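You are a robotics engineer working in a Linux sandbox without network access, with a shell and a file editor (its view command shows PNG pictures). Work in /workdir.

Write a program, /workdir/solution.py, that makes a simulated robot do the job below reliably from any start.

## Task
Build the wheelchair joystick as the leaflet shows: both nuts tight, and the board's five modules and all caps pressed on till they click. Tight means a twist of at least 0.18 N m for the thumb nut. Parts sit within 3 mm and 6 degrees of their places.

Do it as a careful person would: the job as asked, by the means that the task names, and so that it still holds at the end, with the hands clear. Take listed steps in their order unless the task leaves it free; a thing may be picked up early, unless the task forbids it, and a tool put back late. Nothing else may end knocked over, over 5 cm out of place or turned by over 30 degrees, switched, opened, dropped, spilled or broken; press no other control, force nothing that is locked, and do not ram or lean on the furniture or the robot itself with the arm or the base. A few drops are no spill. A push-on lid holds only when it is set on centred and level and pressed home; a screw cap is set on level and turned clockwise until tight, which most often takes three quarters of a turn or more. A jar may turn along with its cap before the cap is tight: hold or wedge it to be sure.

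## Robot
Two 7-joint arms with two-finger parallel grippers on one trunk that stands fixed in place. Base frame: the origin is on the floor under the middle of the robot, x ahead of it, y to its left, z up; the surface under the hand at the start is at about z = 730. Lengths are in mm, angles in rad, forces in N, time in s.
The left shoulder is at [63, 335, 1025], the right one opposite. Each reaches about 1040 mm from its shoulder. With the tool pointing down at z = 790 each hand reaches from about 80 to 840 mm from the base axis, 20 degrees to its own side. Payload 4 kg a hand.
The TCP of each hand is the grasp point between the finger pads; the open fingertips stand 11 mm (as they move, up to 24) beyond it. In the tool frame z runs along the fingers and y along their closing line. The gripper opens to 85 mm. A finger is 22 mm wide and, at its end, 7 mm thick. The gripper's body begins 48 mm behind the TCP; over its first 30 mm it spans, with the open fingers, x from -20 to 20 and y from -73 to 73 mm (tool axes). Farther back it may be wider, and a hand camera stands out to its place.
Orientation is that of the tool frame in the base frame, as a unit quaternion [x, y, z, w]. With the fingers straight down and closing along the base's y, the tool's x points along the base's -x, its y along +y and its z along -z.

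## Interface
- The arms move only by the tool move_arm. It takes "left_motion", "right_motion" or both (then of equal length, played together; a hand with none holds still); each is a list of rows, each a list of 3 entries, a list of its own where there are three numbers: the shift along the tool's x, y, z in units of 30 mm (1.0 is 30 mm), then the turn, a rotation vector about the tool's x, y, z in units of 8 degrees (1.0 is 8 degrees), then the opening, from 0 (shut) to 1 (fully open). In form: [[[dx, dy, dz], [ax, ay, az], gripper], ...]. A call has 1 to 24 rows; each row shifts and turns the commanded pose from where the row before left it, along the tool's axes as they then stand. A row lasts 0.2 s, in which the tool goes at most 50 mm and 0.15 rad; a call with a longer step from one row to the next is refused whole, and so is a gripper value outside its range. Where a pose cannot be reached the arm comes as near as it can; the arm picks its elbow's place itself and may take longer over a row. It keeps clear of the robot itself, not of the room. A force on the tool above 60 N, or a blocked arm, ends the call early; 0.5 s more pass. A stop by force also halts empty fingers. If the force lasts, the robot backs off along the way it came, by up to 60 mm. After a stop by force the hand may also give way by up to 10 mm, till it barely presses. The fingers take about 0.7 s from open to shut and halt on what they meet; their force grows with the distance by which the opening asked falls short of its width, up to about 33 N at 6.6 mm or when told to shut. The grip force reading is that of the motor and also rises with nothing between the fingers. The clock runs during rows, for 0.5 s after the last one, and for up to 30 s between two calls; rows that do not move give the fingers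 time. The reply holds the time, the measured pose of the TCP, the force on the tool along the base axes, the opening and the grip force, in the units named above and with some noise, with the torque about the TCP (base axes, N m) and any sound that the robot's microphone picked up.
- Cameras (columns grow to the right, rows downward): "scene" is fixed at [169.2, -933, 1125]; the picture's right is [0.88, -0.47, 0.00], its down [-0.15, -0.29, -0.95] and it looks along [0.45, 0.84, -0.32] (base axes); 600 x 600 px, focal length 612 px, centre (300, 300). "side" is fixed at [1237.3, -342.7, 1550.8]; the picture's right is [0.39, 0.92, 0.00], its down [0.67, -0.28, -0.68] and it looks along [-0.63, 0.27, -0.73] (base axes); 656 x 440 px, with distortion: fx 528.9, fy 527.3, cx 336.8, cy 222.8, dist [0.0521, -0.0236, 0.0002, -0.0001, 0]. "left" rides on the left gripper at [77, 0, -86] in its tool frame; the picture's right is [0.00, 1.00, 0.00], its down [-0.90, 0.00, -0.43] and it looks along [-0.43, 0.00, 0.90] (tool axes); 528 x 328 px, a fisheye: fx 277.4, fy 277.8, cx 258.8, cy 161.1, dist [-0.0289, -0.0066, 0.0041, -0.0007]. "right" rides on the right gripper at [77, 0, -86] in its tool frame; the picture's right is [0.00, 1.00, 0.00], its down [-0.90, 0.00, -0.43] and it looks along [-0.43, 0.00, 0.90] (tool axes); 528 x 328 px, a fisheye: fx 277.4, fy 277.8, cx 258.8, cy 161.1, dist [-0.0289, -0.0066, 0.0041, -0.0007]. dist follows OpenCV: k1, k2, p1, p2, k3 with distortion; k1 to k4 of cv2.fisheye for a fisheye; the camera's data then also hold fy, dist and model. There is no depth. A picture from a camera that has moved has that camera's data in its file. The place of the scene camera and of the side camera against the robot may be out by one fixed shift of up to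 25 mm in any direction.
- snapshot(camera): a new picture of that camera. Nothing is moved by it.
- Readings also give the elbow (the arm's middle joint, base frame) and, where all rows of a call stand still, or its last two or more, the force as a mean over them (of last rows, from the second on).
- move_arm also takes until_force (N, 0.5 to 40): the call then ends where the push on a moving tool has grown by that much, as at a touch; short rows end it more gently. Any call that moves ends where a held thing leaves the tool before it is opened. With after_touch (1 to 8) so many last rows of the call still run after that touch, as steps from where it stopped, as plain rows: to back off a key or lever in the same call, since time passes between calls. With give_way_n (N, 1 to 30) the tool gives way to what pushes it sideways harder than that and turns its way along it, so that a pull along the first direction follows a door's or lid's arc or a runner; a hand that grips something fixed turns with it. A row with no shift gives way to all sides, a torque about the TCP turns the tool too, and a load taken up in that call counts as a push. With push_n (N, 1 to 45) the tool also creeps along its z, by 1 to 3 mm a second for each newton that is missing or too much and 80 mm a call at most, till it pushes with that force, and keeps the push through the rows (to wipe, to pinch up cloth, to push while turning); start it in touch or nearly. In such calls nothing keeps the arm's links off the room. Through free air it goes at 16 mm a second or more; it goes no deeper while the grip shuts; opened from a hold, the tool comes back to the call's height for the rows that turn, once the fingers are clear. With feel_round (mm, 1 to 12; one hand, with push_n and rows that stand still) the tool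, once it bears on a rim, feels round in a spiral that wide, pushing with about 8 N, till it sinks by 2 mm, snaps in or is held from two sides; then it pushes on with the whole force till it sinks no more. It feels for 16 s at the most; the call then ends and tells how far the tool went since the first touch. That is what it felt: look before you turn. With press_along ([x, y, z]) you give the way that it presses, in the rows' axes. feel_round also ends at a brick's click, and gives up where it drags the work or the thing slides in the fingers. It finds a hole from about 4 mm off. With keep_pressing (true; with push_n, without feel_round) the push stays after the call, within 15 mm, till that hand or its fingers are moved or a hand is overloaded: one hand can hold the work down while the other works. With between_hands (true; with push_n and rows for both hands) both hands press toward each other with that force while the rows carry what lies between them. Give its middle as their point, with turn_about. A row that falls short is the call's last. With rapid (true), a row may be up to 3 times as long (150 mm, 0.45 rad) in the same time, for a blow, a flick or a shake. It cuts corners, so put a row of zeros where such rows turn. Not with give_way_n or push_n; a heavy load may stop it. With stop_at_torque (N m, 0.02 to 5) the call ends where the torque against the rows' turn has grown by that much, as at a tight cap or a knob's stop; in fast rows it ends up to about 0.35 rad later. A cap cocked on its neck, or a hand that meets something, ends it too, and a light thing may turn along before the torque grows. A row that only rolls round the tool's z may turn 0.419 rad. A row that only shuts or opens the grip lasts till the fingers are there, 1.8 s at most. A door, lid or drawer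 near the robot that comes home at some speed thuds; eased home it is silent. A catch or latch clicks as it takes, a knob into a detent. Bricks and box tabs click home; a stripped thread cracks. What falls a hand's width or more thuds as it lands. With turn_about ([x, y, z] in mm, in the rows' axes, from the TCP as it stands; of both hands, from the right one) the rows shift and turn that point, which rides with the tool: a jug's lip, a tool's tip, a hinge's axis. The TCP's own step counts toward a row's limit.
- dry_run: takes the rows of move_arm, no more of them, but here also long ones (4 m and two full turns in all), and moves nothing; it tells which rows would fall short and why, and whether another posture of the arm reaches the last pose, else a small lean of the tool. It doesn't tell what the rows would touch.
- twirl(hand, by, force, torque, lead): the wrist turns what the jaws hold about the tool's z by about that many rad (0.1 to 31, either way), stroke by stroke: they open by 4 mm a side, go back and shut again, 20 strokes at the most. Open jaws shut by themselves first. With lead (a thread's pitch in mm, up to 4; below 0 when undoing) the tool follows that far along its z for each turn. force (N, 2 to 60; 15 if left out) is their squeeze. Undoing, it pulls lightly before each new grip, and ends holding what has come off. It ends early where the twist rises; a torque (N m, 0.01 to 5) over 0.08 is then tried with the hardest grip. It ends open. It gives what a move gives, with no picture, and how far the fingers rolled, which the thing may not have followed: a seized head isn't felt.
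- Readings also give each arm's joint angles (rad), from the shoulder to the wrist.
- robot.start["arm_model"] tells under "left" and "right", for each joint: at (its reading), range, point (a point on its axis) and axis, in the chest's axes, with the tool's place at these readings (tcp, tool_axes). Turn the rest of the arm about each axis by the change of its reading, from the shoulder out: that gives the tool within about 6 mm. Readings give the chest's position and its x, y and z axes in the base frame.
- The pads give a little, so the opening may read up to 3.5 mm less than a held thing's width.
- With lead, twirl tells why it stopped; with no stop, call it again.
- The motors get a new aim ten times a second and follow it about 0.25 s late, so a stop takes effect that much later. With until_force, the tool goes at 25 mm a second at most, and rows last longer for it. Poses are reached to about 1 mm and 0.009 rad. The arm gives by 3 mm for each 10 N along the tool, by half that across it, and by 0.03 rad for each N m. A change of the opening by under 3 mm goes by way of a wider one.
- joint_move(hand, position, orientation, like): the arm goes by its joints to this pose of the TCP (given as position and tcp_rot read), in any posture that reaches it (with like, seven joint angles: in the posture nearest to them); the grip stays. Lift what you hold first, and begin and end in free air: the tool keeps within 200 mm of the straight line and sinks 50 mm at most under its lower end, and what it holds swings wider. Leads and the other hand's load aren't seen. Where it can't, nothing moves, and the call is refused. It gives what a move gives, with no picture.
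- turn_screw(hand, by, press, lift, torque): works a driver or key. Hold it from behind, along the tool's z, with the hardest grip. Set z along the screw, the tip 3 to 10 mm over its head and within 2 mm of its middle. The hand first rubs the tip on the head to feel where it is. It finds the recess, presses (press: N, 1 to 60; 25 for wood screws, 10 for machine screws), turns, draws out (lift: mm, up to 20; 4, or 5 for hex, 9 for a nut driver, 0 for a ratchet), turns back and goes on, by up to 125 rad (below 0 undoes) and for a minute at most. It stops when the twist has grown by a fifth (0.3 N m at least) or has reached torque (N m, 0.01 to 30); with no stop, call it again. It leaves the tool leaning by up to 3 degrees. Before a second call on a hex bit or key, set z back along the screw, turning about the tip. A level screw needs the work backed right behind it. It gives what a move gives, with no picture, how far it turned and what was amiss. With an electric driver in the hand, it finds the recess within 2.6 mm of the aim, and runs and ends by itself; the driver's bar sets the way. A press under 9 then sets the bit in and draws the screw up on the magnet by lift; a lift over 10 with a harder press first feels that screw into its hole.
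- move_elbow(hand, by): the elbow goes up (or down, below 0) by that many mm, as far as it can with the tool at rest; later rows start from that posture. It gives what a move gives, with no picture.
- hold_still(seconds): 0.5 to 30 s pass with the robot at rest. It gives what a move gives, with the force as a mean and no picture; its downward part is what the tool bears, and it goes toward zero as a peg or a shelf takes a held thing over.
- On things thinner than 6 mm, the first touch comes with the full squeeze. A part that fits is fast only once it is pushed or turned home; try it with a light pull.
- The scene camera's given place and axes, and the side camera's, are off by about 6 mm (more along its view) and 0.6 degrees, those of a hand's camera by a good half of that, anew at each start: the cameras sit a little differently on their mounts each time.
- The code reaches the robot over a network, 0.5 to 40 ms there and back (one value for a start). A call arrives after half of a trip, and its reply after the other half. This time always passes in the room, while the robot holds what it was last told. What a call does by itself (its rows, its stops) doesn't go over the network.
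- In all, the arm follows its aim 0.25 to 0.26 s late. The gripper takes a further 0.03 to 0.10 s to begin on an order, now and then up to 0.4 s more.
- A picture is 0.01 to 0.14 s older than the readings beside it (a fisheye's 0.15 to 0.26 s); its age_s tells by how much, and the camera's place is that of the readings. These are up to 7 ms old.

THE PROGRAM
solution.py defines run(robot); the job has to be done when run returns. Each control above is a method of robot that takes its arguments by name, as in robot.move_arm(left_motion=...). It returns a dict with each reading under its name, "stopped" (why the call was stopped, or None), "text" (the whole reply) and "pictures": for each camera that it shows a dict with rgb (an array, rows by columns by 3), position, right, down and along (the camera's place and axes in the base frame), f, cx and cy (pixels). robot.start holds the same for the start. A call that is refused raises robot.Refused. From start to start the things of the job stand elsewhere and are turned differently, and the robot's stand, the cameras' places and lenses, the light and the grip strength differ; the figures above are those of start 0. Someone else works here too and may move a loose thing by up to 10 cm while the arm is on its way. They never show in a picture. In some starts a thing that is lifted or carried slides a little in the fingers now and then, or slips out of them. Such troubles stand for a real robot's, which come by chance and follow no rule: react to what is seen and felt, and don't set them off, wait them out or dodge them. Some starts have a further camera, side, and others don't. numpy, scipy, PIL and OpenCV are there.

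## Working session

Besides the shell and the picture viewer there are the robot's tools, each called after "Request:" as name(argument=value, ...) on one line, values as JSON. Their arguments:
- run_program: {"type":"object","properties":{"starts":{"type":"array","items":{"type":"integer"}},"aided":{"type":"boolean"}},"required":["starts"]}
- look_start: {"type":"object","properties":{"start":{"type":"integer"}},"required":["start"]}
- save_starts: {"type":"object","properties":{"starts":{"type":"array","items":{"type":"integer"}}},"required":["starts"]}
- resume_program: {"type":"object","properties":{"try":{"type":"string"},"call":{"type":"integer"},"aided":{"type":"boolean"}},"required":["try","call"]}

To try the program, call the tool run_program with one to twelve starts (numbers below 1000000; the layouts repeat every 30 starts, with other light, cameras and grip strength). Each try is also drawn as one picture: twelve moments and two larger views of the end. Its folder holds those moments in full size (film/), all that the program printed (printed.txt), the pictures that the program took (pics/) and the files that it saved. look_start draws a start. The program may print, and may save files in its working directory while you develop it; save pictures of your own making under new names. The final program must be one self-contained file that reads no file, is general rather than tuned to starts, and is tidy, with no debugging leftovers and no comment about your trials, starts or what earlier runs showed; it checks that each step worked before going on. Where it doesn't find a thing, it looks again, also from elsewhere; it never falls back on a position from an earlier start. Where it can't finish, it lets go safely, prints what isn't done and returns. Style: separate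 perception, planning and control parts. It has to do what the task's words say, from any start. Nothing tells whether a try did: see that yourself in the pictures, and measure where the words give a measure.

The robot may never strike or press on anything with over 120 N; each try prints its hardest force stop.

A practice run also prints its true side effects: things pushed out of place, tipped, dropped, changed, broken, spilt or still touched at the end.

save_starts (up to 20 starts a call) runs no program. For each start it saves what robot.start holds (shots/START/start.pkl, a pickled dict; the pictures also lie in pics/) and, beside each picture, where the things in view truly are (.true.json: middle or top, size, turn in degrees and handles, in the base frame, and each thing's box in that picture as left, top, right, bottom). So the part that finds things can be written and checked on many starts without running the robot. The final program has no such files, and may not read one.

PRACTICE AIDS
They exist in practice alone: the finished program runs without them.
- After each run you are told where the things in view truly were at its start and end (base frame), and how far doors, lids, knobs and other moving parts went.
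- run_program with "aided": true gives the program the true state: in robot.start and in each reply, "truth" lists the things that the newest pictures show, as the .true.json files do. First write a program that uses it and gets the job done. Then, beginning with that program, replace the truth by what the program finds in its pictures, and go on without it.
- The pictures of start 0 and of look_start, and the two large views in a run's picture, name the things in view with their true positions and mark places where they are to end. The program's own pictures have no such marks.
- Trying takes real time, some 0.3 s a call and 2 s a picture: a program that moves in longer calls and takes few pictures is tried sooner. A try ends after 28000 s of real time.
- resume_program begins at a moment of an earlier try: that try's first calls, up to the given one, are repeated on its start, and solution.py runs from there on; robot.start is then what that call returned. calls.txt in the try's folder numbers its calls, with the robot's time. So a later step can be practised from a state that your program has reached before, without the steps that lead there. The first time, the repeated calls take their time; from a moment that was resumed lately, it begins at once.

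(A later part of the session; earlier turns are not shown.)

View /workdir/tmp/a.png

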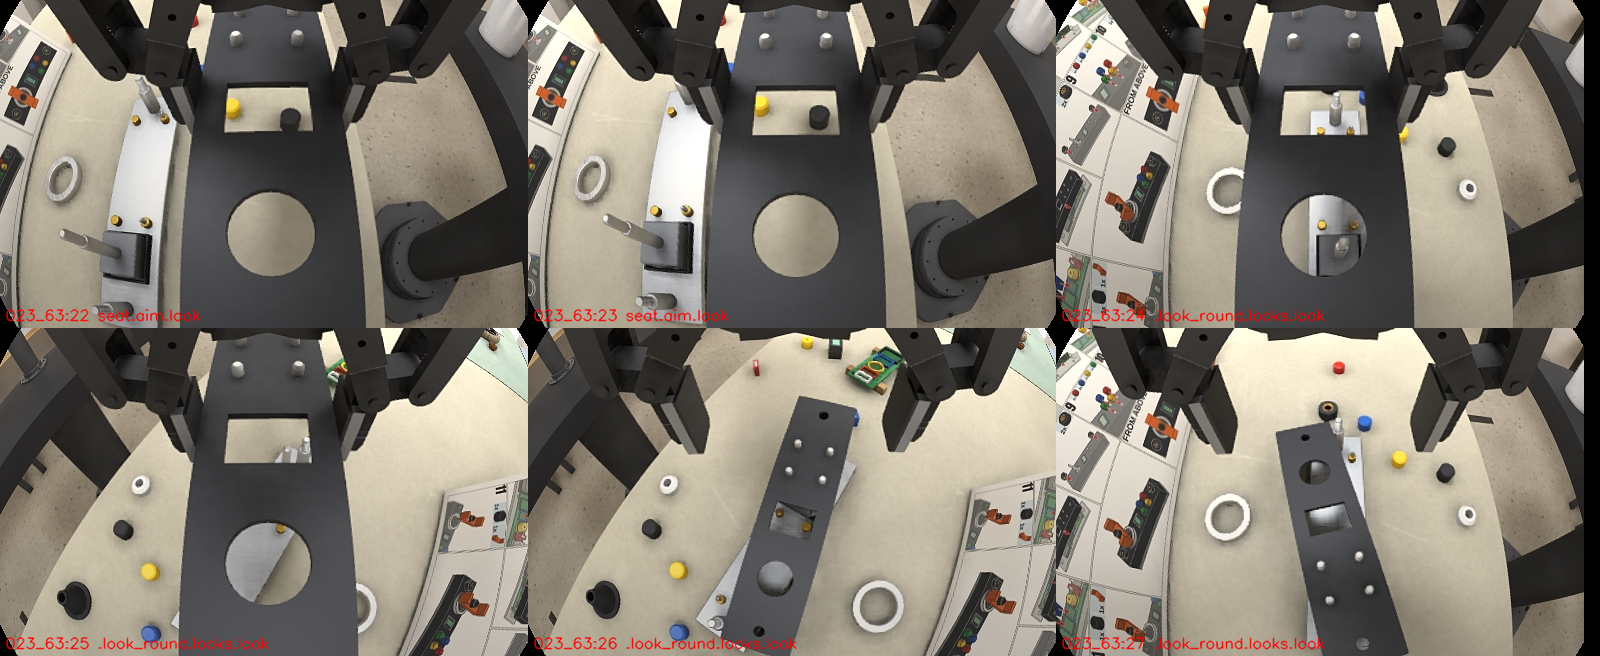

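```bash
cd /workdir; export OMP_NUM_THREADS=1 OPENBLAS_NUM_THREADS=1; cat t56.py; python3 t56.py runs/018_* runs/019_* runs/02*; cat src/60_control.py
```

```text
import re,sys,glob,collections,pickle
import numpy as np
st=collections.defaultdict(lambda: collections.Counter()); det=collections.defaultdict(list)
for r in sorted(sum([glob.glob('runs/%s_*'%a) for a in sys.argv[1:]],[])):
    part=None; seq=[]
    for l in open(r+'/log.txt'):
        m=re.search(r'measure_seat (.*?) off',l)
        if m or l.startswith('***'):
            if part: st[part][' '.join(seq)]+=1
            part=m[1] if m else None; seq=[]
            if part: part=re.sub(r'^(first|second) ','',part); part=re.sub(r'^(blue|red|green|yellow) ','key ',part)
        elif part and '.lower.' in l:
            k='feel' if 'feel_in' in l else 'wig' if 'wiggle' in l else 'p'+re.search(r'until_force=(\S+)',l)[1] if '.push' in l else None
            if k: seq.append(k)
            if k=='feel': det[part].append(re.search(r' e\[([^]]*)\]',l)[1] if ' e[' in l else '?')
            if k and 'snap' in l: seq.append('!')
for p,c in st.items(): print('%-14s'%p,dict(c.most_common()), det[p] if p!='thumb nut' else '')
# ======================================================================================
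# Control: the arms
# ======================================================================================

EASY_POSTURES = {"left": [-0.3, 0.25, 0.25, 1.8, -0.1, 1.1, 1.55], "right": [-0.8, 0.35, -0.4, 1.8, 0.1, 1.15, 1.3]}
GIVE = 0.55     # how far the aim of a tool lies beyond it for each newton of a steady push


class Setback(Exception):
    """A step did not work out; it can be tried again."""


@dataclass
class Load:
    part: Part
    hold: np.ndarray                # the part in the tool frame
    width: float
    place: np.ndarray               # a pose in which it could lie on the table
    askew: bool = False             # it has shifted in a way that is not known


class Arm:
    """One arm with its gripper and camera. Moves start from the measured pose, so errors do not add up."""

    def __init__(self, robot, hand, readings):
        self.robot, self.hand, self.readings = robot, hand, readings
        self.mount, self.opening, self.load, self.sounds = Mount(), 85.0, None, []
        self.fell_short, self.strength = False, 0.0

    def reading(self, name):
        return np.array(self.readings[f"{self.hand}_{name}"], float)

    @property
    def pose(self):
        return rigid(self.reading("position"), Rotation.from_quat(self.reading("tcp_rot")).as_rotvec())

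    @property
    def width(self):
        return float(self.reading("gripper_width"))

    @property
    def roll(self):
        return math.pi - SIDES[self.hand] * self.reading("joint angles")[6]

    @property
    def cramped(self):
        """Whether the arm has run into its limits, or its wrist has folded over and will do so."""
        return self.fell_short or (self.reading("joint angles")[5] < 0 and not self.load)

    @property
    def carried(self):
        return [(self.load.part.shape, self.load.hold)] if self.load else []

    @property
    def bodies(self):
        return hand_bodies(min(85, max(self.width, self.opening)), self.carried)

    def row(self, shift=(0, 0, 0), turn=(0, 0, 0)):
        return [[float(v) / 30 for v in shift], [math.degrees(v) / 8 for v in turn], min(1.0, self.opening / 85)]

    def rows(self, poses, step):
        rows, here = [], self.pose
        for T in poses:
            start, way = here, inverse(here) @ T
            count = math.ceil(max(1, np.linalg.norm(way[:3, 3]) / step, np.linalg.norm(turn_of(way)) / 0.145))
            for share in np.arange(1, count + 1) / count:
                there = start @ rigid(way[:3, 3] * share, turn_of(way) * share)
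                way_on, here = inverse(here) @ there, there
                rows.append(self.row(way_on[:3, 3], turn_of(way_on)))
        return rows

    def note(self, reply):
        """Takes in the reply to a move; tells why that was stopped, if it was."""
        self.readings.update(reply)
        self.strength = max(self.strength, float(self.reading("grip_force")))
        self.sounds += [sound for line in reply["text"].splitlines() if line.startswith("heard:")
                        for sound in ("snap", "pop", "crack") if sound in line]
        if self.load:
            self.check_load(reply["stopped"] or "")
        return reply["stopped"]

    def play(self, rows, **options):
        """Plays rows and tells whether they were stopped."""
        return any(self.note(self.robot.move_arm(**{f"{self.hand}_motion": rows[first:first + 24]}, **options))
                   for first in range(0, len(rows), 24))

    def check_load(self, stopped):
        load = self.load
        if self.width < 2 or "left the tool" in stopped:
            self.load, load.part.last_place, load.part.dropped = None, self.pose[:3, 3], True
            raise Setback(f"the {load.part.name} slipped out of the fingers")
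        if abs(self.width - load.width) > 1.8 and not load.askew:
            load.askew = load.part.dropped = True
            raise Setback(f"the {load.part.name} shifted in the fingers")

    def move(self, poses, step=48, rest=0):
        """Goes through the poses in free air and rests for so many rows."""
        if self.play(self.rows(poses, step) + [self.row()] * rest):
            raise Setback(f"the {self.hand} arm was stopped on its way")
        error = inverse(poses[-1]) @ self.pose
        if np.linalg.norm(error[:3, 3]) > 20 or np.linalg.norm(turn_of(error)) > 0.08:
            self.fell_short = True
            raise Setback(f"the {self.hand} arm fell short")

    def unwind(self, T):
        """Rises to the height of T, goes there, and takes up an easy posture."""
        risen = shifted(self.pose, UP * max(0, T[2, 3] - self.pose[2, 3]))
        self.play(self.rows([risen, shifted(risen, T[:3, 3] - risen[:3, 3])], 40))
        self.fell_short = False
        self.note(self.robot.joint_move(hand=self.hand, position=T[:3, 3].tolist(), like=EASY_POSTURES[self.hand],
                                        orientation=Rotation.from_matrix(T[:3, :3]).as_quat().tolist()))

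    def settle(self, T, within=0.45):
        """Comes to rest at T as exactly as the arm allows."""
        for _ in range(2):
            error = inverse(T) @ self.pose
            if np.linalg.norm(error[:2, 3]) < within and abs(error[2, 3]) < 2 and np.linalg.norm(turn_of(error)) < 0.005:
                return
            self.move([T], 20, rest=2)
        if np.linalg.norm(self.pose[:3, 3] - T[:3, 3]) > 3:
            raise Setback(f"the {self.hand} arm fell short")

    def advance(self, T, step, force):
        """Goes towards T till the push on the tool has grown by force; tells whether it did."""
        return self.play(self.rows([T], step), until_force=force)

    def press(self, rows, force, **options):
        """Plays rows while pushing along the tool with that force, and takes back what the arm has given."""
        if not self.play(rows, push_n=force, **options):
            self.play([self.row((0, 0, -GIVE * force))])

    def feel_in(self):
        """Lets a held part that bears on a rim find its way in."""
        self.press([self.row()] * 2, 8, feel_round=5)

    def wiggle_in(self):
        """Frees a held part that binds, by small turns under a light push."""
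        self.press([self.row(turn=(0, 0, turn)) for turn in (0.02, -0.02, -0.02, 0.02) * 3] + [self.row()], 8)

    def twist_in(self, angles, force):
        """Lets a held nut slide onto its stud, by turning it through the angles under a light push."""
        self.press([self.row(turn=(0, 0, angle / 8)) for angle in angles for _ in range(8)] + [self.row()], force)

    def set_opening(self, opening, rest=1):
        self.opening = opening
        self.play([self.row()] * rest)

    def let_go(self, opening):
        if self.load:
            self.load.part.last_place, self.load = self.pose[:3, 3], None
        self.set_opening(opening, 2)

    def turn(self, angle, opening, rest=0, **options):
        """Sets the opening, then rolls about the tool's axis; tells whether that was stopped."""
        wait, self.opening = opening != self.opening, opening
        count = math.ceil(abs(angle) / 0.41)
        rows = [self.row()] * wait + [self.row(turn=(0, 0, angle / count))] * count + [self.row()] * rest
        return self.play(rows, **options)

    def meets_twist(self, torque, angle):
        """Tries to turn what is between the open fingers on by angle; tells whether it resisted with that torque."""
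        stopped = self.note(self.robot.twirl(hand=self.hand, by=angle, force=60, torque=torque, lead=THREAD_PITCH))
        return "rose to the torque" in (stopped or "")

    def look(self):
        picture = self.robot.snapshot(camera=self.hand)["pictures"][self.hand]
        return View(picture, self.reading("position"), min(85.0, self.width), self.mount, self.carried)
```

```bash
cd /workdir; cat src/34_measure.py
```

```text
# ======================================================================================
# Perception: fine measuring by edges, and calibration of the hand cameras
# ======================================================================================

@dataclass
class Edges:
    """Visible edge points of a shape in one view, and where the picture has them."""
    view: View
    points: np.ndarray
    normals: np.ndarray
    contrast: np.ndarray
    pixels: np.ndarray
    weights: np.ndarray = None

    def errors(self, camera_from_shape):
        return ((self.view.pixels(apply(camera_from_shape, self.points)) - self.pixels) * self.normals).sum(1)


def visible_edges(view, shape, T, others=()):
    """The edges of shape at T that view should show, with the change of colour across each."""
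    eye = view.eye
    points, tangents = shape.edges(apply(inverse(T), eye))
    world = apply(T, points)
    pixels = view.project(world)
    along = view.project(world + 0.1 * tangents @ T[:3, :3].T) - pixels
    distance = np.linalg.norm(world - eye, axis=1)
    seen = view.shows(pixels) & (np.linalg.norm(along, axis=1) * distance > 0.03 * view.focal[0])
    points, pixels, distance = points[seen], pixels[seen], distance[seen]
    normals = unit(along[seen]) @ np.array([[0.0, 1.0], [-1.0, 0.0]])
    rays = view.rays((pixels + np.array([-0.15, 0.15, -1.2, 1.2])[:, None, None] * normals).reshape(-1, 2))
    depth, colour, owner = render([(shape, T), *others], eye, rays)
    colour = np.minimum(colour, BRIGHTEST * TABLE_TOP / view.table_at(apply(T, shape.middle)))
    depth, colour, owner = depth.reshape(4, -1), colour.reshape(4, len(points), 3), owner.reshape(4, -1)
    own = (np.abs(depth[:2] - distance) < 1.5) & (owner[:2] == 0)
    keep = own.any(0) & (depth[:2].min(0) > distance - 1.5)
    keep &= (np.abs(depth[0] - depth[1]) > 3) | (np.linalg.norm(colour[1] - colour[0], axis=1) > 4)
    contrast = (colour[1] - colour[0] + colour[3] - colour[2]) / 2
    return Edges(view, points[keep], normals[keep], contrast[keep], pixels[keep])


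def snap_edges(edges, reach):
    """Moves each edge point to the best matching edge of the picture within reach pixels."""
    steps = np.arange(-reach - 1, reach + 1.01, 0.5)
    normals = edges.normals[:, None, None]
    sideways = normals[..., ::-1] * [1, -1] * np.array([-1.0, 0.0, 1.0])[:, None]
    taps = edges.pixels[:, None, None] + normals * steps[:, None, None] + sideways
    profile = edges.view.sample(edges.view.rgb, taps).mean(2)
    gradient = profile[:, 2:] - profile[:, :-2]
    trust = np.clip((np.linalg.norm(edges.contrast, axis=1, keepdims=True) - 25) / 50, 0, 0.85)
    signed = (gradient * unit(edges.contrast)[:, None]).sum(-1)
    unsigned = np.linalg.norm(gradient, axis=-1) * np.where(signed < 0, 1 - trust, 1)
    strength = trust * np.maximum(signed, 0) + (1 - trust) * unsigned
    left, mid, right, offsets = strength[:, :-2], strength[:, 1:-1], strength[:, 2:], steps[2:-2]
    merit = np.where((mid > left) & (mid >= right), np.sqrt(mid) * np.exp(-0.5 * (offsets / reach) ** 2), 0)
    best = np.arange(len(merit)), merit.argmax(1)
    curvature = np.minimum(left[best] - 2 * mid[best] + right[best], -1e-6)
    offset = offsets[best[1]] + 0.25 * np.clip((left[best] - right[best]) / curvature, -1, 1)
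    weights = np.where(merit[best] > 0, np.clip((mid[best] - 2.5) / 18, 0, 1), 0)
    return replace(edges, pixels=edges.pixels + offset[:, None] * edges.normals, weights=weights)


def robust_solve(errors, weights, spread, scale, start):
    """Parameters near start that make errors(parameters) small; spread is how far each may be from zero."""
    x, here = start.copy(), errors(start)
    steps = np.minimum(spread, 1.0) * 1e-3
    slope = np.column_stack([(errors(x + d) - here) / h for d, h in zip(np.diag(steps), steps)])
    for _ in range(4):
        trust = weights / (1 + (here / scale) ** 2) ** 2
        normal = slope.T @ (slope * trust[:, None]) + np.diag(1 / spread ** 2)
        x -= np.linalg.solve(normal, slope.T @ (trust * here) + x / spread ** 2)
        here = errors(x)
    return x, here


ON_TABLE = (5, 5, 0, 0, 0, 0.2)


def fit(views, shape, T, others=(), spread=ON_TABLE, pivot=None, reaches=(3, 2, 1.5)):
    """Fits shape to the edges of the views by shifts and turns in the frame pivot, within spread.

    Returns the pose and the share of the shape's strong edges that the pictures have there.
    """
    pivot = pose(*T[:3, 3]) if pivot is None else pivot
    spread, local, x, share = np.maximum(spread, 1e-5), inverse(pivot) @ T, np.zeros(6), 0.0

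    def errors(x):
        moved = pivot @ rigid(x[:3], x[3:]) @ local
        return np.concatenate([edges.errors(inverse(edges.view.pose) @ moved) for edges in found])

    for reach in reaches:
        found = [visible_edges(view, shape, T, others) for view in views]
        found = [snap_edges(edges, reach) for edges in found if len(edges.points) >= 12]
        if not found:
            return T, 0.0
        weights = np.concatenate([edges.weights for edges in found])
        x, residuals = robust_solve(errors, weights, spread, reach / 2.5, x)
        T = pivot @ rigid(x[:3], x[3:]) @ local
        expected = np.minimum(np.linalg.norm(np.vstack([edges.contrast for edges in found]), axis=1), 80) + 1
        share = np.average((np.abs(residuals) < 1) & (weights > 0.2), weights=expected)
    return T, share


def calibrate(views, things):
    """Adjusts the camera's mount, and the poses of things, till the views of that camera agree."""
    mount, nominal = views[0].mount, Mount().pose
    sightings = []
    for view, thing in itertools.product(views, things):
        if np.linalg.norm(view.eye - thing.pose[:3, 3]) < 420:
            others = [(other.shape, other.pose) for other in things if other is not thing]
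            score, T = match(view, thing.shape, [thing.pose], 15, others)
            if score > 0.75:
                sightings.append((view, thing, T, others))
    seen = [thing for thing in things if sum(thing is sighting[1] for sighting in sightings) > 1]
    sightings = [sighting for sighting in sightings if sighting[1] in seen]
    spread = np.array([6, 6, 6, 0.02, 0.02, 0.02] + [10, 10, 0.2] * len(seen))
    x, first = np.zeros(len(spread)), [thing.pose for thing in seen]

    def unpack(x):
        return nominal @ rigid(x[:3], x[3:6]), {
            thing: T @ pose(dx, dy, 0, yaw) for thing, T, (dx, dy, yaw) in zip(seen, first, x[6:].reshape(-1, 3))}

    def errors(x):
        mounted, poses = unpack(x)
        return np.concatenate([edges.errors(inverse(edges.view.tool @ mounted) @ poses[thing])
                               for thing, edges in found])

    for reach, scale in ((3, 8), (4, 2), (3, 1.2), (2, 0.8), (1.5, 0.6)):
        found = [(thing, visible_edges(view, thing.shape, T if scale > 5 else thing.pose, others))
                 for view, thing, T, others in sightings]
        found = [(thing, snap_edges(edges, reach)) for thing, edges in found if len(edges.points) > 12]
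        weights = np.concatenate([edges.weights for _, edges in found])
        x, residuals = robust_solve(errors, weights, spread, scale, x)
        mount.pose, poses = unpack(x)
        for thing in seen:
            thing.pose = poses[thing]
    return np.median(np.abs(residuals[weights > 0.3]))


def locate(view, scene, thing):
    """Measures a thing near where it is believed to be; None if it is not there."""
    shape, others, step = thing.shape, scene.shapes(thing), yaw_step(thing.shape)
    towards = apply(thing.pose, shape.middle) - view.eye

    def in_line(T):
        middle = apply(T, shape.middle)
        return shifted(T, view.eye + towards * (middle[2] - view.eye[2]) / towards[2] - middle)

    if shape.radius < SMALL:
        families = [turned_about_middle(shape, stance, angles) for stance in thing.stances()
                    for angles in np.array_split(np.arange(0, thing.repeat(stance) or 1e-3, step / 2),
                                                 1 + (thing.repeat(stance) > 4))]
    else:
        rises = [TABLE + floor - thing.pose[2, 3] for floor in thing.floors] if len(thing.floors) > 1 else [0]
        angles = (-step, 0, step) if thing.repeat(thing.pose) else (0,)
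        families = [turned_about_middle(shape, shifted(thing.pose, UP * rise), angles) for rise in rises]
    fits = []
    for family in families:
        score, T = match(view, shape, [in_line(T) for T in family], 14, others)
        if np.linalg.norm((apply(T, shape.middle) - apply(thing.pose, shape.middle))[:2]) > 10:
            score, T = match(view, shape, [T], 14, others)
        T, share = fit([view], shape, T, others + view.carried, ON_TABLE if thing.repeat(T) else (5, 5, 0, 0, 0, 0))
        far = shape.radius > 100 and math.dist(T[:2, 3], thing.pose[:2, 3]) > 8
        if share > 0.35 and score + share / 2 > 0.8 and not far:
            expected = T[:3, 2] @ (thing.uprightness * UP + thing.pose[:3, 2])
            fits.append((share - 0.3 * math.log(1.01 - min(score, 1)) + 0.04 * expected, T))
    return max(fits, key=lambda found: found[0], default=(0, None))[1]


def still_there(view, scene, part):
    """Whether a part is where it was measured, seen with the fingers round it and in their shadow."""
    here, nearby = (match(view, part.shape, [part.pose], reach, scene.shapes(part), 0.8)[0] for reach in (1.5, 8))
    return here > 0.25 and nearby < max(0.65, here + 0.06)


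def review(view, scene):
    """Checks the things that view should show well, and looks in it for those that are gone."""
    gone = []
    for thing in (*scene.loose(), scene.rest):
        if thing.pose is None or thing.perched or np.linalg.norm(thing.pose[:3, 3] - view.eye) > 340:
            continue
        points, others = apply(thing.pose, thing.shape.points[::7]), scene.shapes(thing)
        hidden = render(others + view.carried, view.eye, unit(points - view.eye))[2] >= 0
        if np.mean(view.shows(view.project(points)) & ~hidden) > 0.75:
            score = match(view, thing.shape, [thing.pose], 8, others)[0]
            if score < 0.3 or score < 0.55 and fit([view], thing.shape, thing.pose, others)[1] < 0.7:
                gone.append(thing)
    for thing in gone:
        thing.lose()
    for thing in gone:
        search(Map([view], thing.last_place, (130 + thing.shape.radius,) * 2), scene, [thing])
    return gone


def measure_seat(view, scene, part):
    """The pose of the seat of a part, and the direction in which it goes off that seat."""
    base = scene.base.pose
    if part.carrier is None:
        return base @ part.seat, UP
    carrier = scene.part(part.carrier)
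    T, _ = fit([view], carrier.shape, base @ carrier.seat, scene.assembly(carrier) + view.carried,
               (0.4, 0.4, 0, 0.03, 0.03, 0) if part.on_stick else (0.7, 0.7, 0, 0, 0, 0.01), reaches=(4, 2, 1.5))
    return T @ inverse(carrier.seat) @ part.seat, T[:3, 2]


def on_its_seat(views, scene, part):
    """Whether the views show a part on its seat, or a nut anywhere on its thread."""
    for rise in np.arange(0, part.thread + 1, 4):
        seat = shifted(scene.base.pose @ part.seat, rise * UP)
        T, share = fit(views, part.shape, seat, scene.assembly(part), (2, 2, 1, 0, 0, 0.05 * bool(part.period)),
                       reaches=(4, 2, 1.5))
        if share > 0.38 and np.linalg.norm(T[:3, 3] - seat[:3, 3]) < 3:
            return True
    return False


def measure_turned(view, scene, part):
    """The pose of a fitted part that is free to turn on its seat."""
    seat, others = scene.base.pose @ part.seat, scene.assembly(part)
    poses = [seat @ pose(yaw=yaw) for yaw in np.arange(0, part.period, 0.06)]
    T = match(view, part.shape, poses, 4, [other for other in others if other[1][2, 3] > seat[2, 3]])[1]
    return fit([view], part.shape, T, others)[0]
```

```bash
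cd /workdir; export OMP_NUM_THREADS=1 OPENBLAS_NUM_THREADS=1; python3 t56.py 014 015 016 017 018 019 020 021 022 023; cat src/50_plan.py
```

```text
# ======================================================================================
# Planning: reach, clearance, grasps, free places and routes
# ======================================================================================

SIDES = {"left": 1, "right": -1}
DOWNWARD = np.diag([-1.0, 1.0, -1.0, 1.0])
LOOK_BACK = 60.0                    # how far behind a grasp the hand stands to look at the part
WORK_PLACE = np.array([480.0, 0.0])  # where both arms reach well
QUARTER_TURNS = [(-0.55, math.pi / 2), (0.98, -math.pi / 2)]     # the tool's pitch at the grasp, and its change
TOPPLINGS = [(0, 1.0), (0, -1.0)]                                # the tool's pitch, and how far it then leans aside
NUT_RISE, NUT_SPARE = 2.0, 8.0      # how much higher and wider than on a tight nut the fingers stand between strokes
NO_WAY = math.inf


def tool_pose(position, yaw, tilt=(0, 0, 0)):
    """The tool pointing down, at yaw 0 with its camera towards the robot, then tilted."""
    return rigid(position, tilt) @ pose(yaw=yaw) @ DOWNWARD


def tool_angles(T):
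    axis = np.array([T[1, 2], -T[0, 2], 0.0])
    tilt = unit(axis) * math.atan2(np.linalg.norm(axis), -T[2, 2])
    return yaw_of(rigid(turn=-tilt) @ T @ DOWNWARD), tilt


def backed(T, distance):
    return T @ pose(z=-distance)


def parking(hand):
    return tool_pose((400, 520 * SIDES[hand], 980), 2.2 * SIDES[hand])


def wrist_of(hand, T):
    """Where the wrist is, seen from the shoulder."""
    return T[:3, 3] - 310 * T[:3, 2] - (63, 335 * SIDES[hand], 1025)


def bearing_of(hand, T):
    return math.atan2(*wrist_of(hand, T)[1::-1])


def roll_of(hand, T):
    """The turn of the tool against the arm, which must stay between 0 and a full turn."""
    return (tool_angles(T)[0] - bearing_of(hand, T)) % (2 * math.pi)


def strain(hand, T):
    """How awkward a pose of the tool is for an arm: 0 at ease, NO_WAY out of reach."""
    reach, across = np.linalg.norm(wrist_of(hand, T)), -SIDES[hand] * T[1, 3]
    if not 265 < reach < 712 or across > min(300, T[0, 3] - 130):
        return NO_WAY
    roll = abs(wrap(roll_of(hand, T)))
    if roll < (2.4 if T[2, 0] > 0.75 else 0.25):
        return NO_WAY
    return max(0, reach - 650) / 60 + max(0, 330 - reach) / 40 + max(0, across - 100) / 100 + 4 * max(0, 0.7 - roll)


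def hand_bodies(opening, load=()):
    """The shapes that move with the tool, with their poses in its frame."""
    return [(hand_shape(round(opening)), np.eye(4)), (wrist_shape(), np.eye(4)), *load]


def clearance(bodies, T, obstacles, most):
    """How near the bodies come to the obstacles with the tool at T, up to most."""
    for (body, local), (shape, at) in itertools.product(bodies, obstacles):
        most = gap(shape, at, body, T @ local, most)
        if most <= 0:
            break
    return most


def cleared(bodies, T, obstacles, margin, direction=UP):
    """T, moved along direction till the bodies are clear of the obstacles by margin."""
    while (room := clearance(bodies, T, obstacles, margin)) < margin:
        T = shifted(T, direction * max(3, margin - room))
    return T


def working_cost(hand, T, width, obstacles, back):
    """The cost of working at T and as far as back behind it, and an opening that has room there."""
    cost = max(strain(hand, T), strain(hand, backed(T, back)))
    if cost == NO_WAY:
        return NO_WAY, width
    options, shut = [], clearance(hand_bodies(width), T, obstacles, 3)
    if shut < 1:
        return NO_WAY, width
    for spare, narrowness in ((14, 0), (9, 0.7), (5, 1.5)):
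        room = clearance(hand_bodies(width + spare), T, obstacles, 8)
        options.append((narrowness + 8 / room - 1 if room > 1 else NO_WAY, width + spare))
        if room > 5:
            break
    crowding, opening = min(options)
    return cost + crowding + 3 / shut - 1, opening


@dataclass
class Stop:
    """A pose of the tool at which a part is gripped or let go, with the opening of the fingers there."""
    cost: float
    tool: np.ndarray
    opening: float
    place: np.ndarray               # the pose of the part there
    stroke: float = 0.0             # how far the tool has room to turn clockwise from there, at a nut


@dataclass
class Transfer:
    """A way to move a part: to its seat if there is no spot, else to that spot on the table."""
    part: Part
    hand: str
    pick: Stop
    hold: np.ndarray                # the part in the tool frame
    width: float
    spot: Stop = None


def holds_of(part, floor, pitch=0.0, to_seat=True):
    """The ways to hold an upright part that stands at that height: its pose in the tool frame, width and cost."""
    sine = math.sin(pitch)
    usable = [grip for grip in part.grips if floor + grip.height > TABLE and not (grip.y and to_seat)]
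    for (rank, grip), flip in itertools.product(enumerate(usable), (0, math.pi)):
        if flip and not (part.period or grip.x):
            continue
        tips = pose(grip.x, grip.y, grip.height + 11 * abs(sine), grip.yaw + flip) @ pose(-11 * sine * math.cos(pitch))
        yield inverse(backed(tips @ tilted(pitch) @ DOWNWARD, finger_tip(grip.width))), grip.width, 2 * rank


def stops_at(hand, poses, hold, width, obstacles, back):
    """The usable stops for a part at any of the poses, the cheapest first."""
    stops = []
    for T in poses:
        cost, opening = working_cost(hand, T @ inverse(hold), width, obstacles, back)
        if cost < NO_WAY:
            stops.append(Stop(cost, T @ inverse(hold), opening, T))
    return sorted(stops, key=lambda stop: stop.cost)


def seat_stops(scene, hand, part, hold, width):
    """The stops at the seat of a part, from which it can also be lifted clear of the assembly."""
    seat = scene.base.pose @ part.seat
    over_stick = abs(part.seat[0, 3] - STICK_X) < part.shape.high[0]
    back = max(LOOK_BACK, over_stick * (scene.base.shape.high[2] + 16 - part.seat[2, 3]))
    if not part.thread:
        return stops_at(hand, part.equivalents(seat), hold, width, scene.shapes(part), back)
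    first, stroke = plan_stroke(scene, hand, shifted(seat @ inverse(hold), NUT_RISE * UP), width + NUT_SPARE)
    stops = stops_at(hand, [pose(*seat[:3, 3], yaw_of(first @ hold))], hold, width, scene.shapes(part), back)
    return [replace(stop, opening=width + NUT_SPARE, stroke=stroke) for stop in stops if stroke > 0.6]


def cheapest_pair(hand, picks, places):
    """The cost of the best pick and place, counting the turn of the wrist between them, and the pick."""
    rolls = [[roll_of(hand, stop.tool) for stop in stops] for stops in (picks, places)]
    return min(((pick.cost + place.cost + 0.15 * abs(a - b), pick) for pick, a in zip(picks, rolls[0])
                for place, b in zip(places, rolls[1])), key=lambda pair: pair[0], default=(NO_WAY, None))


def plan_transfer(scene, part, handicaps):
    """How to take a part to its seat, or else what to move first so that this can be done; None if nothing helps.

    handicaps tells for each hand what its use adds to the cost.
    """
    if part.perched:
        return plan_salvage(scene, part, handicaps) or plan_clearing(scene, part, handicaps)
    if not seats_in_reach(scene.base.pose, 705):
        return plan_base_move(scene, handicaps)
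    if lean_of(part.pose) > 0.3:
        return plan_righting(scene, part, handicaps) or plan_clearing(scene, part, handicaps)
    obstacles = scene.shapes(part)

    @lru_cache
    def seatings(floor):
        return [(hand, hold, width, cost, places) for hand in HANDS for hold, width, cost in holds_of(part, floor)
                if (places := seat_stops(scene, hand, part, hold, width))]

    def direct(T, handicaps):
        options = []
        for hand, hold, width, extra, places in seatings(T[2, 3]):
            picks = stops_at(hand, part.equivalents(T), hold, width, obstacles, LOOK_BACK)
            cost, pick = cheapest_pair(hand, picks, places)
            options.append((cost + extra + handicaps[hand], Transfer(part, hand, pick, hold, width)))
        return min(options, key=lambda option: option[0], default=(NO_WAY, None))

    cost, transfer = direct(part.pose, handicaps)
    if cost < NO_WAY:
        return transfer
    if not seatings(TABLE):
        return plan_base_move(scene, handicaps)
    least = min(extra + places[0].cost for *_, extra, places in seatings(TABLE))
    ferry = plan_ferry(scene, part, handicaps, (scene.base.pose @ part.seat)[:2, 3],
                       lambda T: direct(T, dict.fromkeys(HANDS, 0))[0] < least + 1.7)
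    return ferry or plan_clearing(scene, part, handicaps)


def seats_in_reach(T, limit):
    """Whether, with the base at T, each of its ends is within the reach of an arm."""
    return all(any(290 < np.linalg.norm(wrist_of(hand, tool_pose(apply(T, (x, 0, z)), 0))) < limit for hand in HANDS)
               for x, z in ((STUD_X, 140), (-STUD_X, 140), (STICK_X, 170), (0, 160)))


def plan_base_move(scene, handicaps):
    here = scene.base.pose[:2, 3]
    return plan_ferry(scene, scene.base, handicaps, WORK_PLACE,
                      lambda T: seats_in_reach(T, 685) and math.dist(T[:2, 3], here) > 15)


def plan_clearing(scene, part, handicaps):
    """How to take a neighbour out of the way that leaves the hand no room at a part."""
    def apart(other, T):
        return gap(other.shape, T, part.shape, part.pose, 70)

    others = [other for other in scene.loose() if other is not part and other.pose is not None]
    for other in sorted(others, key=lambda other: apart(other, other.pose)):
        if apart(other, other.pose) < 60 and lean_of(other.pose) < 0.3:
            if transfer := plan_ferry(scene, other, handicaps, other.pose[:2, 3], lambda T: apart(other, T) >= 70):
                return transfer
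    return None


def plan_ferry(scene, part, handicaps, goal, suits):
    """How to take a part to a free spot near goal that suits; the tool is pitched or rolled if need be."""
    obstacles, transfers = scene.shapes(part), []
    if part is scene.base:
        obstacles += [(shape, T) for shape, T in scene.assembly(None) if T[2, 3] + shape.high[2] > TABLE + 70]
    for pitch, roll in itertools.product((0, 0.27, -0.27, 0.52, 0.79), (0, 0.13, -0.13)):
        if transfers and transfers[0].pick.cost < 2 * abs(pitch) + 20 * abs(roll):
            continue
        for hand, (hold, width, extra) in itertools.product(HANDS, holds_of(part, TABLE, pitch, False)):
            tips = pose(z=finger_tip(width))
            rolled = pose(z=abs(roll) * width / 2) @ tips @ rigid(turn=(roll, 0, 0)) @ inverse(tips) @ hold
            for pick in stops_at(hand, part.equivalents(part.pose), rolled, width, obstacles, LOOK_BACK)[:1]:
                pick.cost += extra + handicaps[hand] + 2 * abs(pitch) + 20 * abs(roll)
                transfers.append(Transfer(part, hand, pick, hold, width))
        transfers.sort(key=lambda transfer: transfer.pick.cost)
    for transfer in transfers[:4]:
        transfer.spot = plan_spot(scene, part, transfer.hand, transfer.hold, transfer.width,
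                                  shifted(part.pose, UP * (TABLE - part.pose[2, 3])), goal, suits)
        if transfer.spot:
            return transfer
    return None


def plan_salvage(scene, part, handicaps):
    """How to take a part that has fallen onto the assembly to the table, in whatever grip has room."""
    obstacles, T, options = scene.shapes(part), part.pose, []
    holds = [(hold, width, cost + 2 * abs(pitch), same, pose(*T[:2, 3], TABLE, yaw_of(same)))
             for pitch in (0, 0.3, -0.3) for hold, width, cost in holds_of(part, T[2, 3], pitch, False)
             for same in part.equivalents(T) if lean_of(T) < 0.6]
    holds += [(hold, width, cost + 3, T, shifted(part.resting(T), [*T[:2, 3], 0])) for hold, width, cost in pinches(part, T)]
    for hand, (hold, width, cost, at, lying) in itertools.product(HANDS, holds):
        for pick in stops_at(hand, [at], hold, width, obstacles, LOOK_BACK):
            if apply(pick.tool, hand_shape(round(pick.opening)).points)[:, 2].min() > TABLE + 1:
                options.append((pick.cost + cost + handicaps[hand], Transfer(part, hand, pick, hold, width), lying))
    for _, transfer, lying in sorted(options, key=lambda option: option[0])[:3]:
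        transfer.spot = plan_spot(scene, part, transfer.hand, transfer.hold, transfer.width, lying, T[:2, 3])
        if transfer.spot:
            return transfer
    return None


def section(part, T, frame):
    """The lower and upper limits, in an upright frame, of that slice of a part at T which a finger's width covers."""
    points = apply(inverse(frame) @ T, part.shape.edges(1e4 * T[2, :3])[0])
    points = points[np.abs(points[:, 0]) < 11]
    return points.min(0), points.max(0)


def pinches(part, T):
    """Ways to take a part at T, however it is turned, from above: its pose in the tool frame, width and cost."""
    centre = apply(T, [*part.shape.middle[:2], min(part.shape.middle[2], 18)])
    frames = [pose(*centre, yaw) for yaw in np.arange(0, 6.28, math.pi / 12)]
    lows, highs = map(np.array, zip(*(section(part, T, frame) for frame in frames)))
    widths = (highs - lows)[:, 1]
    for frame, low, width, before, after in zip(frames, lows, widths, np.roll(widths, 1), np.roll(widths, -1)):
        if width < min(before + 0.3, after + 0.3, 70):
            for share, pitch in itertools.product((0.8, 0.4, 0), (0, 0.4, -0.4)):
                tips = frame @ pose(0, low[1] + width / 2, share * low[2]) @ tilted(pitch) @ DOWNWARD
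                yield inverse(backed(tips, finger_tip(width))) @ T, width, 3 * (0.8 - share) + 2 * abs(pitch)


def toppling_holds(part, T, pitch, turn):
    """Ways to hold a long fallen part at T by its top, and to lean it aside till it will fall nearer to upright.

    Gives the part's pose in the tool frame, its width, and its pose when it is let go.
    """
    length = T[:3, np.argmax(part.shape.high)]
    after = part.resting(rigid(turn=turn * length * (1.35 if T[2, 2] < -0.5 else 1)) @ T)
    if turn and after[2, 2] < T[2, 2] + 0.5:
        return
    for flip in (0, math.pi):
        frame = pose(*apply(T, part.shape.middle), math.atan2(length[1], length[0]) + flip)
        low, high = section(part, T, frame)
        width, tips = high[1] - low[1], frame @ pose(0, (low[1] + high[1]) / 2, high[2] - 12) @ tilted(pitch) @ DOWNWARD
        hold = inverse(backed(tips, finger_tip(width))) @ T
        lowest = apply(after @ inverse(hold), hand_shape(round(width + 14)).points)[:, 2].min()
        yield hold, width, shifted(after, [*T[:2, 3], max(0, TABLE + 10 - lowest)])


def turning_holds(part, T, pitch, turn):
    """Ways to hold a fallen part at T with the tool at that pitch, and to turn it about the fingers' closing line.

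    Gives the part's pose in the tool frame, its width, and its pose when it lies on the table again.
    """
    middle, widths = apply(T, part.shape.middle), {grip.yaw: grip.width for grip in part.grips}
    for same, (yaw, width), flip in itertools.product(part.equivalents(T), widths.items(), (0, math.pi)):
        closing = (same @ pose(yaw=yaw + flip))[:3, 1]
        after = part.resting(rigid(turn=turn * closing) @ T)
        if abs(closing[2]) > 0.1 or (turn and after[2, 2] < T[2, 2] + 0.5):
            continue
        tips = pose(*middle, math.atan2(-closing[0], closing[1])) @ tilted(pitch) @ DOWNWARD @ pose(z=6)
        for lying in (np.eye(4), after @ inverse(T)):
            lowest = apply(lying @ tips, [(-11, 0, 0), (11, 0, 0)])[:, 2].min()
            tips = shifted(tips, lying[2, :3] * max(0, TABLE + 2 - lowest))
        yield inverse(backed(tips, finger_tip(width))) @ T, width, shifted(after, [*T[:2, 3], 0])


def plan_righting(scene, part, handicaps):
    """How to turn a fallen part a quarter nearer to upright, or else to lay it where that can be done."""
    obstacles, long = scene.shapes(part), part.shape.high[:2].max() > 40
    holds, turns = (toppling_holds, TOPPLINGS) if long else (turning_holds, QUARTER_TURNS)

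    def picks(T, ways):
        return [(pick.cost + abs(pitch), Transfer(part, hand, pick, hold, width), after)
                for pitch, turn in ways for hold, width, after in holds(part, T, pitch, turn)
                for hand in HANDS for pick in stops_at(hand, [T], hold, width, obstacles, LOOK_BACK)]

    def suits(T):
        return any(cost < 1.5 for cost, *_ in picks(T, turns[:1 + long]))

    for ways, test in ((turns, lambda T: True), ([(0, 0), (0.35, 0)], suits)):
        options = sorted(picks(part.pose, ways), key=lambda option: option[0] + handicaps[option[1].hand])
        for _, transfer, after in options[:3]:
            transfer.spot = plan_spot(scene, part, transfer.hand, transfer.hold, transfer.width, after, WORK_PLACE, test)
            if transfer.spot:
                return transfer
    return None


def plan_spot(scene, part, hand, hold, width, start, goal, suits=lambda T: True):
    """A stop at which the hand can set a part down on free table, lying as at start, on its way to goal."""
    obstacles, (x, y) = scene.shapes(part), np.mgrid[250:900:20, -600:600:20].reshape(2, -1)
    order = np.argsort(np.hypot(x - start[0, 3], y - start[1, 3]) + 1.3 * np.hypot(x - goal[0], y - goal[1]))
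    yaws = math.pi / 6 * np.array([0, 1, -1, 2, -2, 3, -3, 4, -4, 5, -5, 6])
    load, stance = [(part.shape, hold)], shifted(start, [*-start[:2, 3], 0])
    for bodies, margin, dearest in ((load + hand_bodies(width), 25, 1.5), (load, 14, 5)):
        for i, yaw in itertools.product(order, yaws):
            T = pose(x[i], y[i], 0, yaw) @ stance
            tool = T @ inverse(hold)
            if any(cv2.pointPolygonTest(scene.area, corner[:2], False) < 0 for corner in apply(T, part.shape.corners)):
                continue
            if strain(hand, tool) < dearest and clearance(bodies, tool, obstacles, margin) >= margin:
                cost, opening = working_cost(hand, tool, width, obstacles, LOOK_BACK)
                if cost < dearest and suits(T):
                    return Stop(cost, tool, opening, T)
    return None


def plan_vantages(scene, hand, point, distance, bodies):
    """Poses from which the camera of a hand sees the point from about that far, the easiest first."""
    obstacles, options = scene.shapes(), []
    for pitch, yaw in itertools.product((0, 0.35, 0.7), np.arange(0, 6.28, math.pi / 6)):
        T = backed(pose(*point[:2], TABLE, yaw) @ tilted(pitch) @ DOWNWARD, distance)
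        if strain(hand, T) < NO_WAY and clearance(bodies, T, obstacles, 20) >= 20:
            options.append((strain(hand, T) + 2 * pitch, T))
    return sorted(options, key=lambda option: option[0])


def plan_seat_view(scene, hand, part, tool, bodies):
    """A pose near the seat from which the camera sees it past the held part."""
    half_x, half_y = np.abs(apply(bodies[-1][1], part.shape.corners)).max(0)[:2]
    shifts = [(0, side * (half_y + 50 + 0.35 * half_x)) for side in (1, -1)]
    options = []
    for penalty, (dx, dy) in zip((1, 1, 0, 2), shifts + [(-half_x - 18, 0), (0, 0)] * int(half_x < 40)):
        T = cleared(bodies, backed(tool, 25) @ pose(dx, dy), scene.shapes(), 24)
        T[2, 3] = max(T[2, 3], TABLE + 3 * half_x ** 0.8)
        options.append((penalty + min(strain(hand, T), 10), T))
    return min(options, key=lambda option: option[0])[1]


def plan_stroke(scene, hand, tool, opening):
    """The longest turn of the tool about the upright through its TCP that has room: its first pose and its size."""
    step, bodies, obstacles = 0.1, hand_bodies(opening), scene.shapes()
    bearing = bearing_of(hand, tool)
    poses = [tool_pose(tool[:3, 3], bearing + roll) for roll in np.arange(5.4, 0.85, -step)]
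    runs, count = ndimage.label([clearance(bodies, T, obstacles, 4) >= 4 for T in poses])
    longest = max((np.flatnonzero(runs == run + 1) for run in range(count)), key=len, default=[0])[:34]
    return poses[longest[0]], step * (len(longest) - 1)


def sweep(hand, start, roll, goal, step):
    """Poses one row apart on the straight way to goal; the tool turns the way that its wrist allows."""
    (yaw0, tilt0), (yaw1, tilt1) = tool_angles(start), tool_angles(goal)
    about = roll_of(hand, goal) - roll + bearing_of(hand, goal) - bearing_of(hand, start)
    turn = about + wrap(yaw1 - yaw0 - about)
    shift = goal[:3, 3] - start[:3, 3]
    count = math.ceil(max(1, np.linalg.norm(shift) / step, (abs(turn) + np.linalg.norm(tilt1 - tilt0)) / 0.14))
    return [tool_pose(start[:3, 3] + share * shift, yaw0 + share * turn, tilt0 + share * (tilt1 - tilt0))
            for share in np.linspace(0, 1, count + 1)]


def plan_route(scene, hand, start, roll, goal, bodies, margin=16):
    """Poses that lead to goal clear of everything; a load is carried as low as that allows."""
    loaded, obstacles, routes = len(bodies) > 2, scene.shapes() + scene.hideouts(), []
    line = sweep(hand, start, roll, goal, 30 if loaded else 42)
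    far = math.dist(start[:2, 3], goal[:2, 3]) > 60
    for bow in (0, 90, 180, -70, 270):
        path, needed = [], []
        for share, T in zip(np.linspace(0, 1, len(line)), line):
            T = shifted(T, (-bow * math.sin(math.pi * share), 0, 0))
            lowest = min(apply(T @ local, body.corners)[:, 2].min() for body, local in bodies)
            lift = TABLE + (25 if loaded else 100 * far) - lowest
            T = cleared(bodies, shifted(T, UP * (lift if loaded and far else max(lift, 0))), obstacles, margin)
            path.append(T)
            needed.append(T[2, 3])
        needed = ndimage.maximum_filter1d(needed, 3)
        heights = np.minimum(np.maximum.accumulate(needed), np.maximum.accumulate(needed[::-1])[::-1])
        path = [shifted(T, UP * (z - T[2, 3])) for T, z in zip(path, heights)]
        reaches = np.array([np.linalg.norm(wrist_of(hand, T)) for T in path])
        excess = max(0, heights.max() - max(start[2, 3], goal[2, 3], TABLE + 170))
        cost = abs(bow) + 3 * excess + 40 * (max(0, reaches.max() - 720) + max(0, 255 - reaches.min()))
        routes.append((cost, path + [goal]))
        if cost < abs(bow) + 60 or not far:
            break
    return min(routes, key=lambda route: route[0])[1]


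def spread_out(hand, vantages, count, roll):
    """So many easy vantages whose rolls lie well apart, in the order that suits a wrist at roll."""
    chosen = []
    for _ in range(min(count, len(vantages))):
        def merit(vantage):
            apart = min((abs(wrap(roll_of(hand, vantage[1]) - roll_of(hand, T))) for T in chosen), default=0)
            return 2 * min(apart, 5 / count) - vantage[0] - 0.1 * abs(roll_of(hand, vantage[1]) - roll)
        chosen.append(max(vantages, key=merit)[1])
    return sorted(chosen, key=lambda T: abs(roll_of(hand, T) - roll))


def plan_calibration(scene, hand, things, bodies):
    """Three vantages round the place, within easy reach, that has the most to show."""
    def interest(point):
        near = sum(math.sqrt(thing.shape.radius) * math.exp(-(math.dist(thing.pose[:2, 3], point) / 110) ** 2)
                   for thing in things)
        return near / (1 + 3 * strain(hand, tool_pose((*point, TABLE + 150), math.pi)))
    point = max(itertools.product(range(380, 640, 30), range(-450, 451, 30)), key=interest)
    vantages = spread_out(hand, plan_vantages(scene, hand, point, 150, bodies), 3, math.pi - SIDES[hand] * 1.5)
    aside = [cleared(bodies, T @ pose(*shift), scene.shapes(), 20) for T, shift in zip(vantages, ((0, 55), (45, 0), (0, -55)))]
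    return [T if strain(hand, T) < NO_WAY else centred for T, centred in zip(aside, vantages)]Traceback (most recent call last):
  File "/workdir/t56.py", line 6, in <module>
    for l in open(r+'/log.txt'):
             ~~~~^^^^^^^^^^^^^^
FileNotFoundError: [Errno 2] No such file or directory: 'runs/014_start4/log.txt'
```

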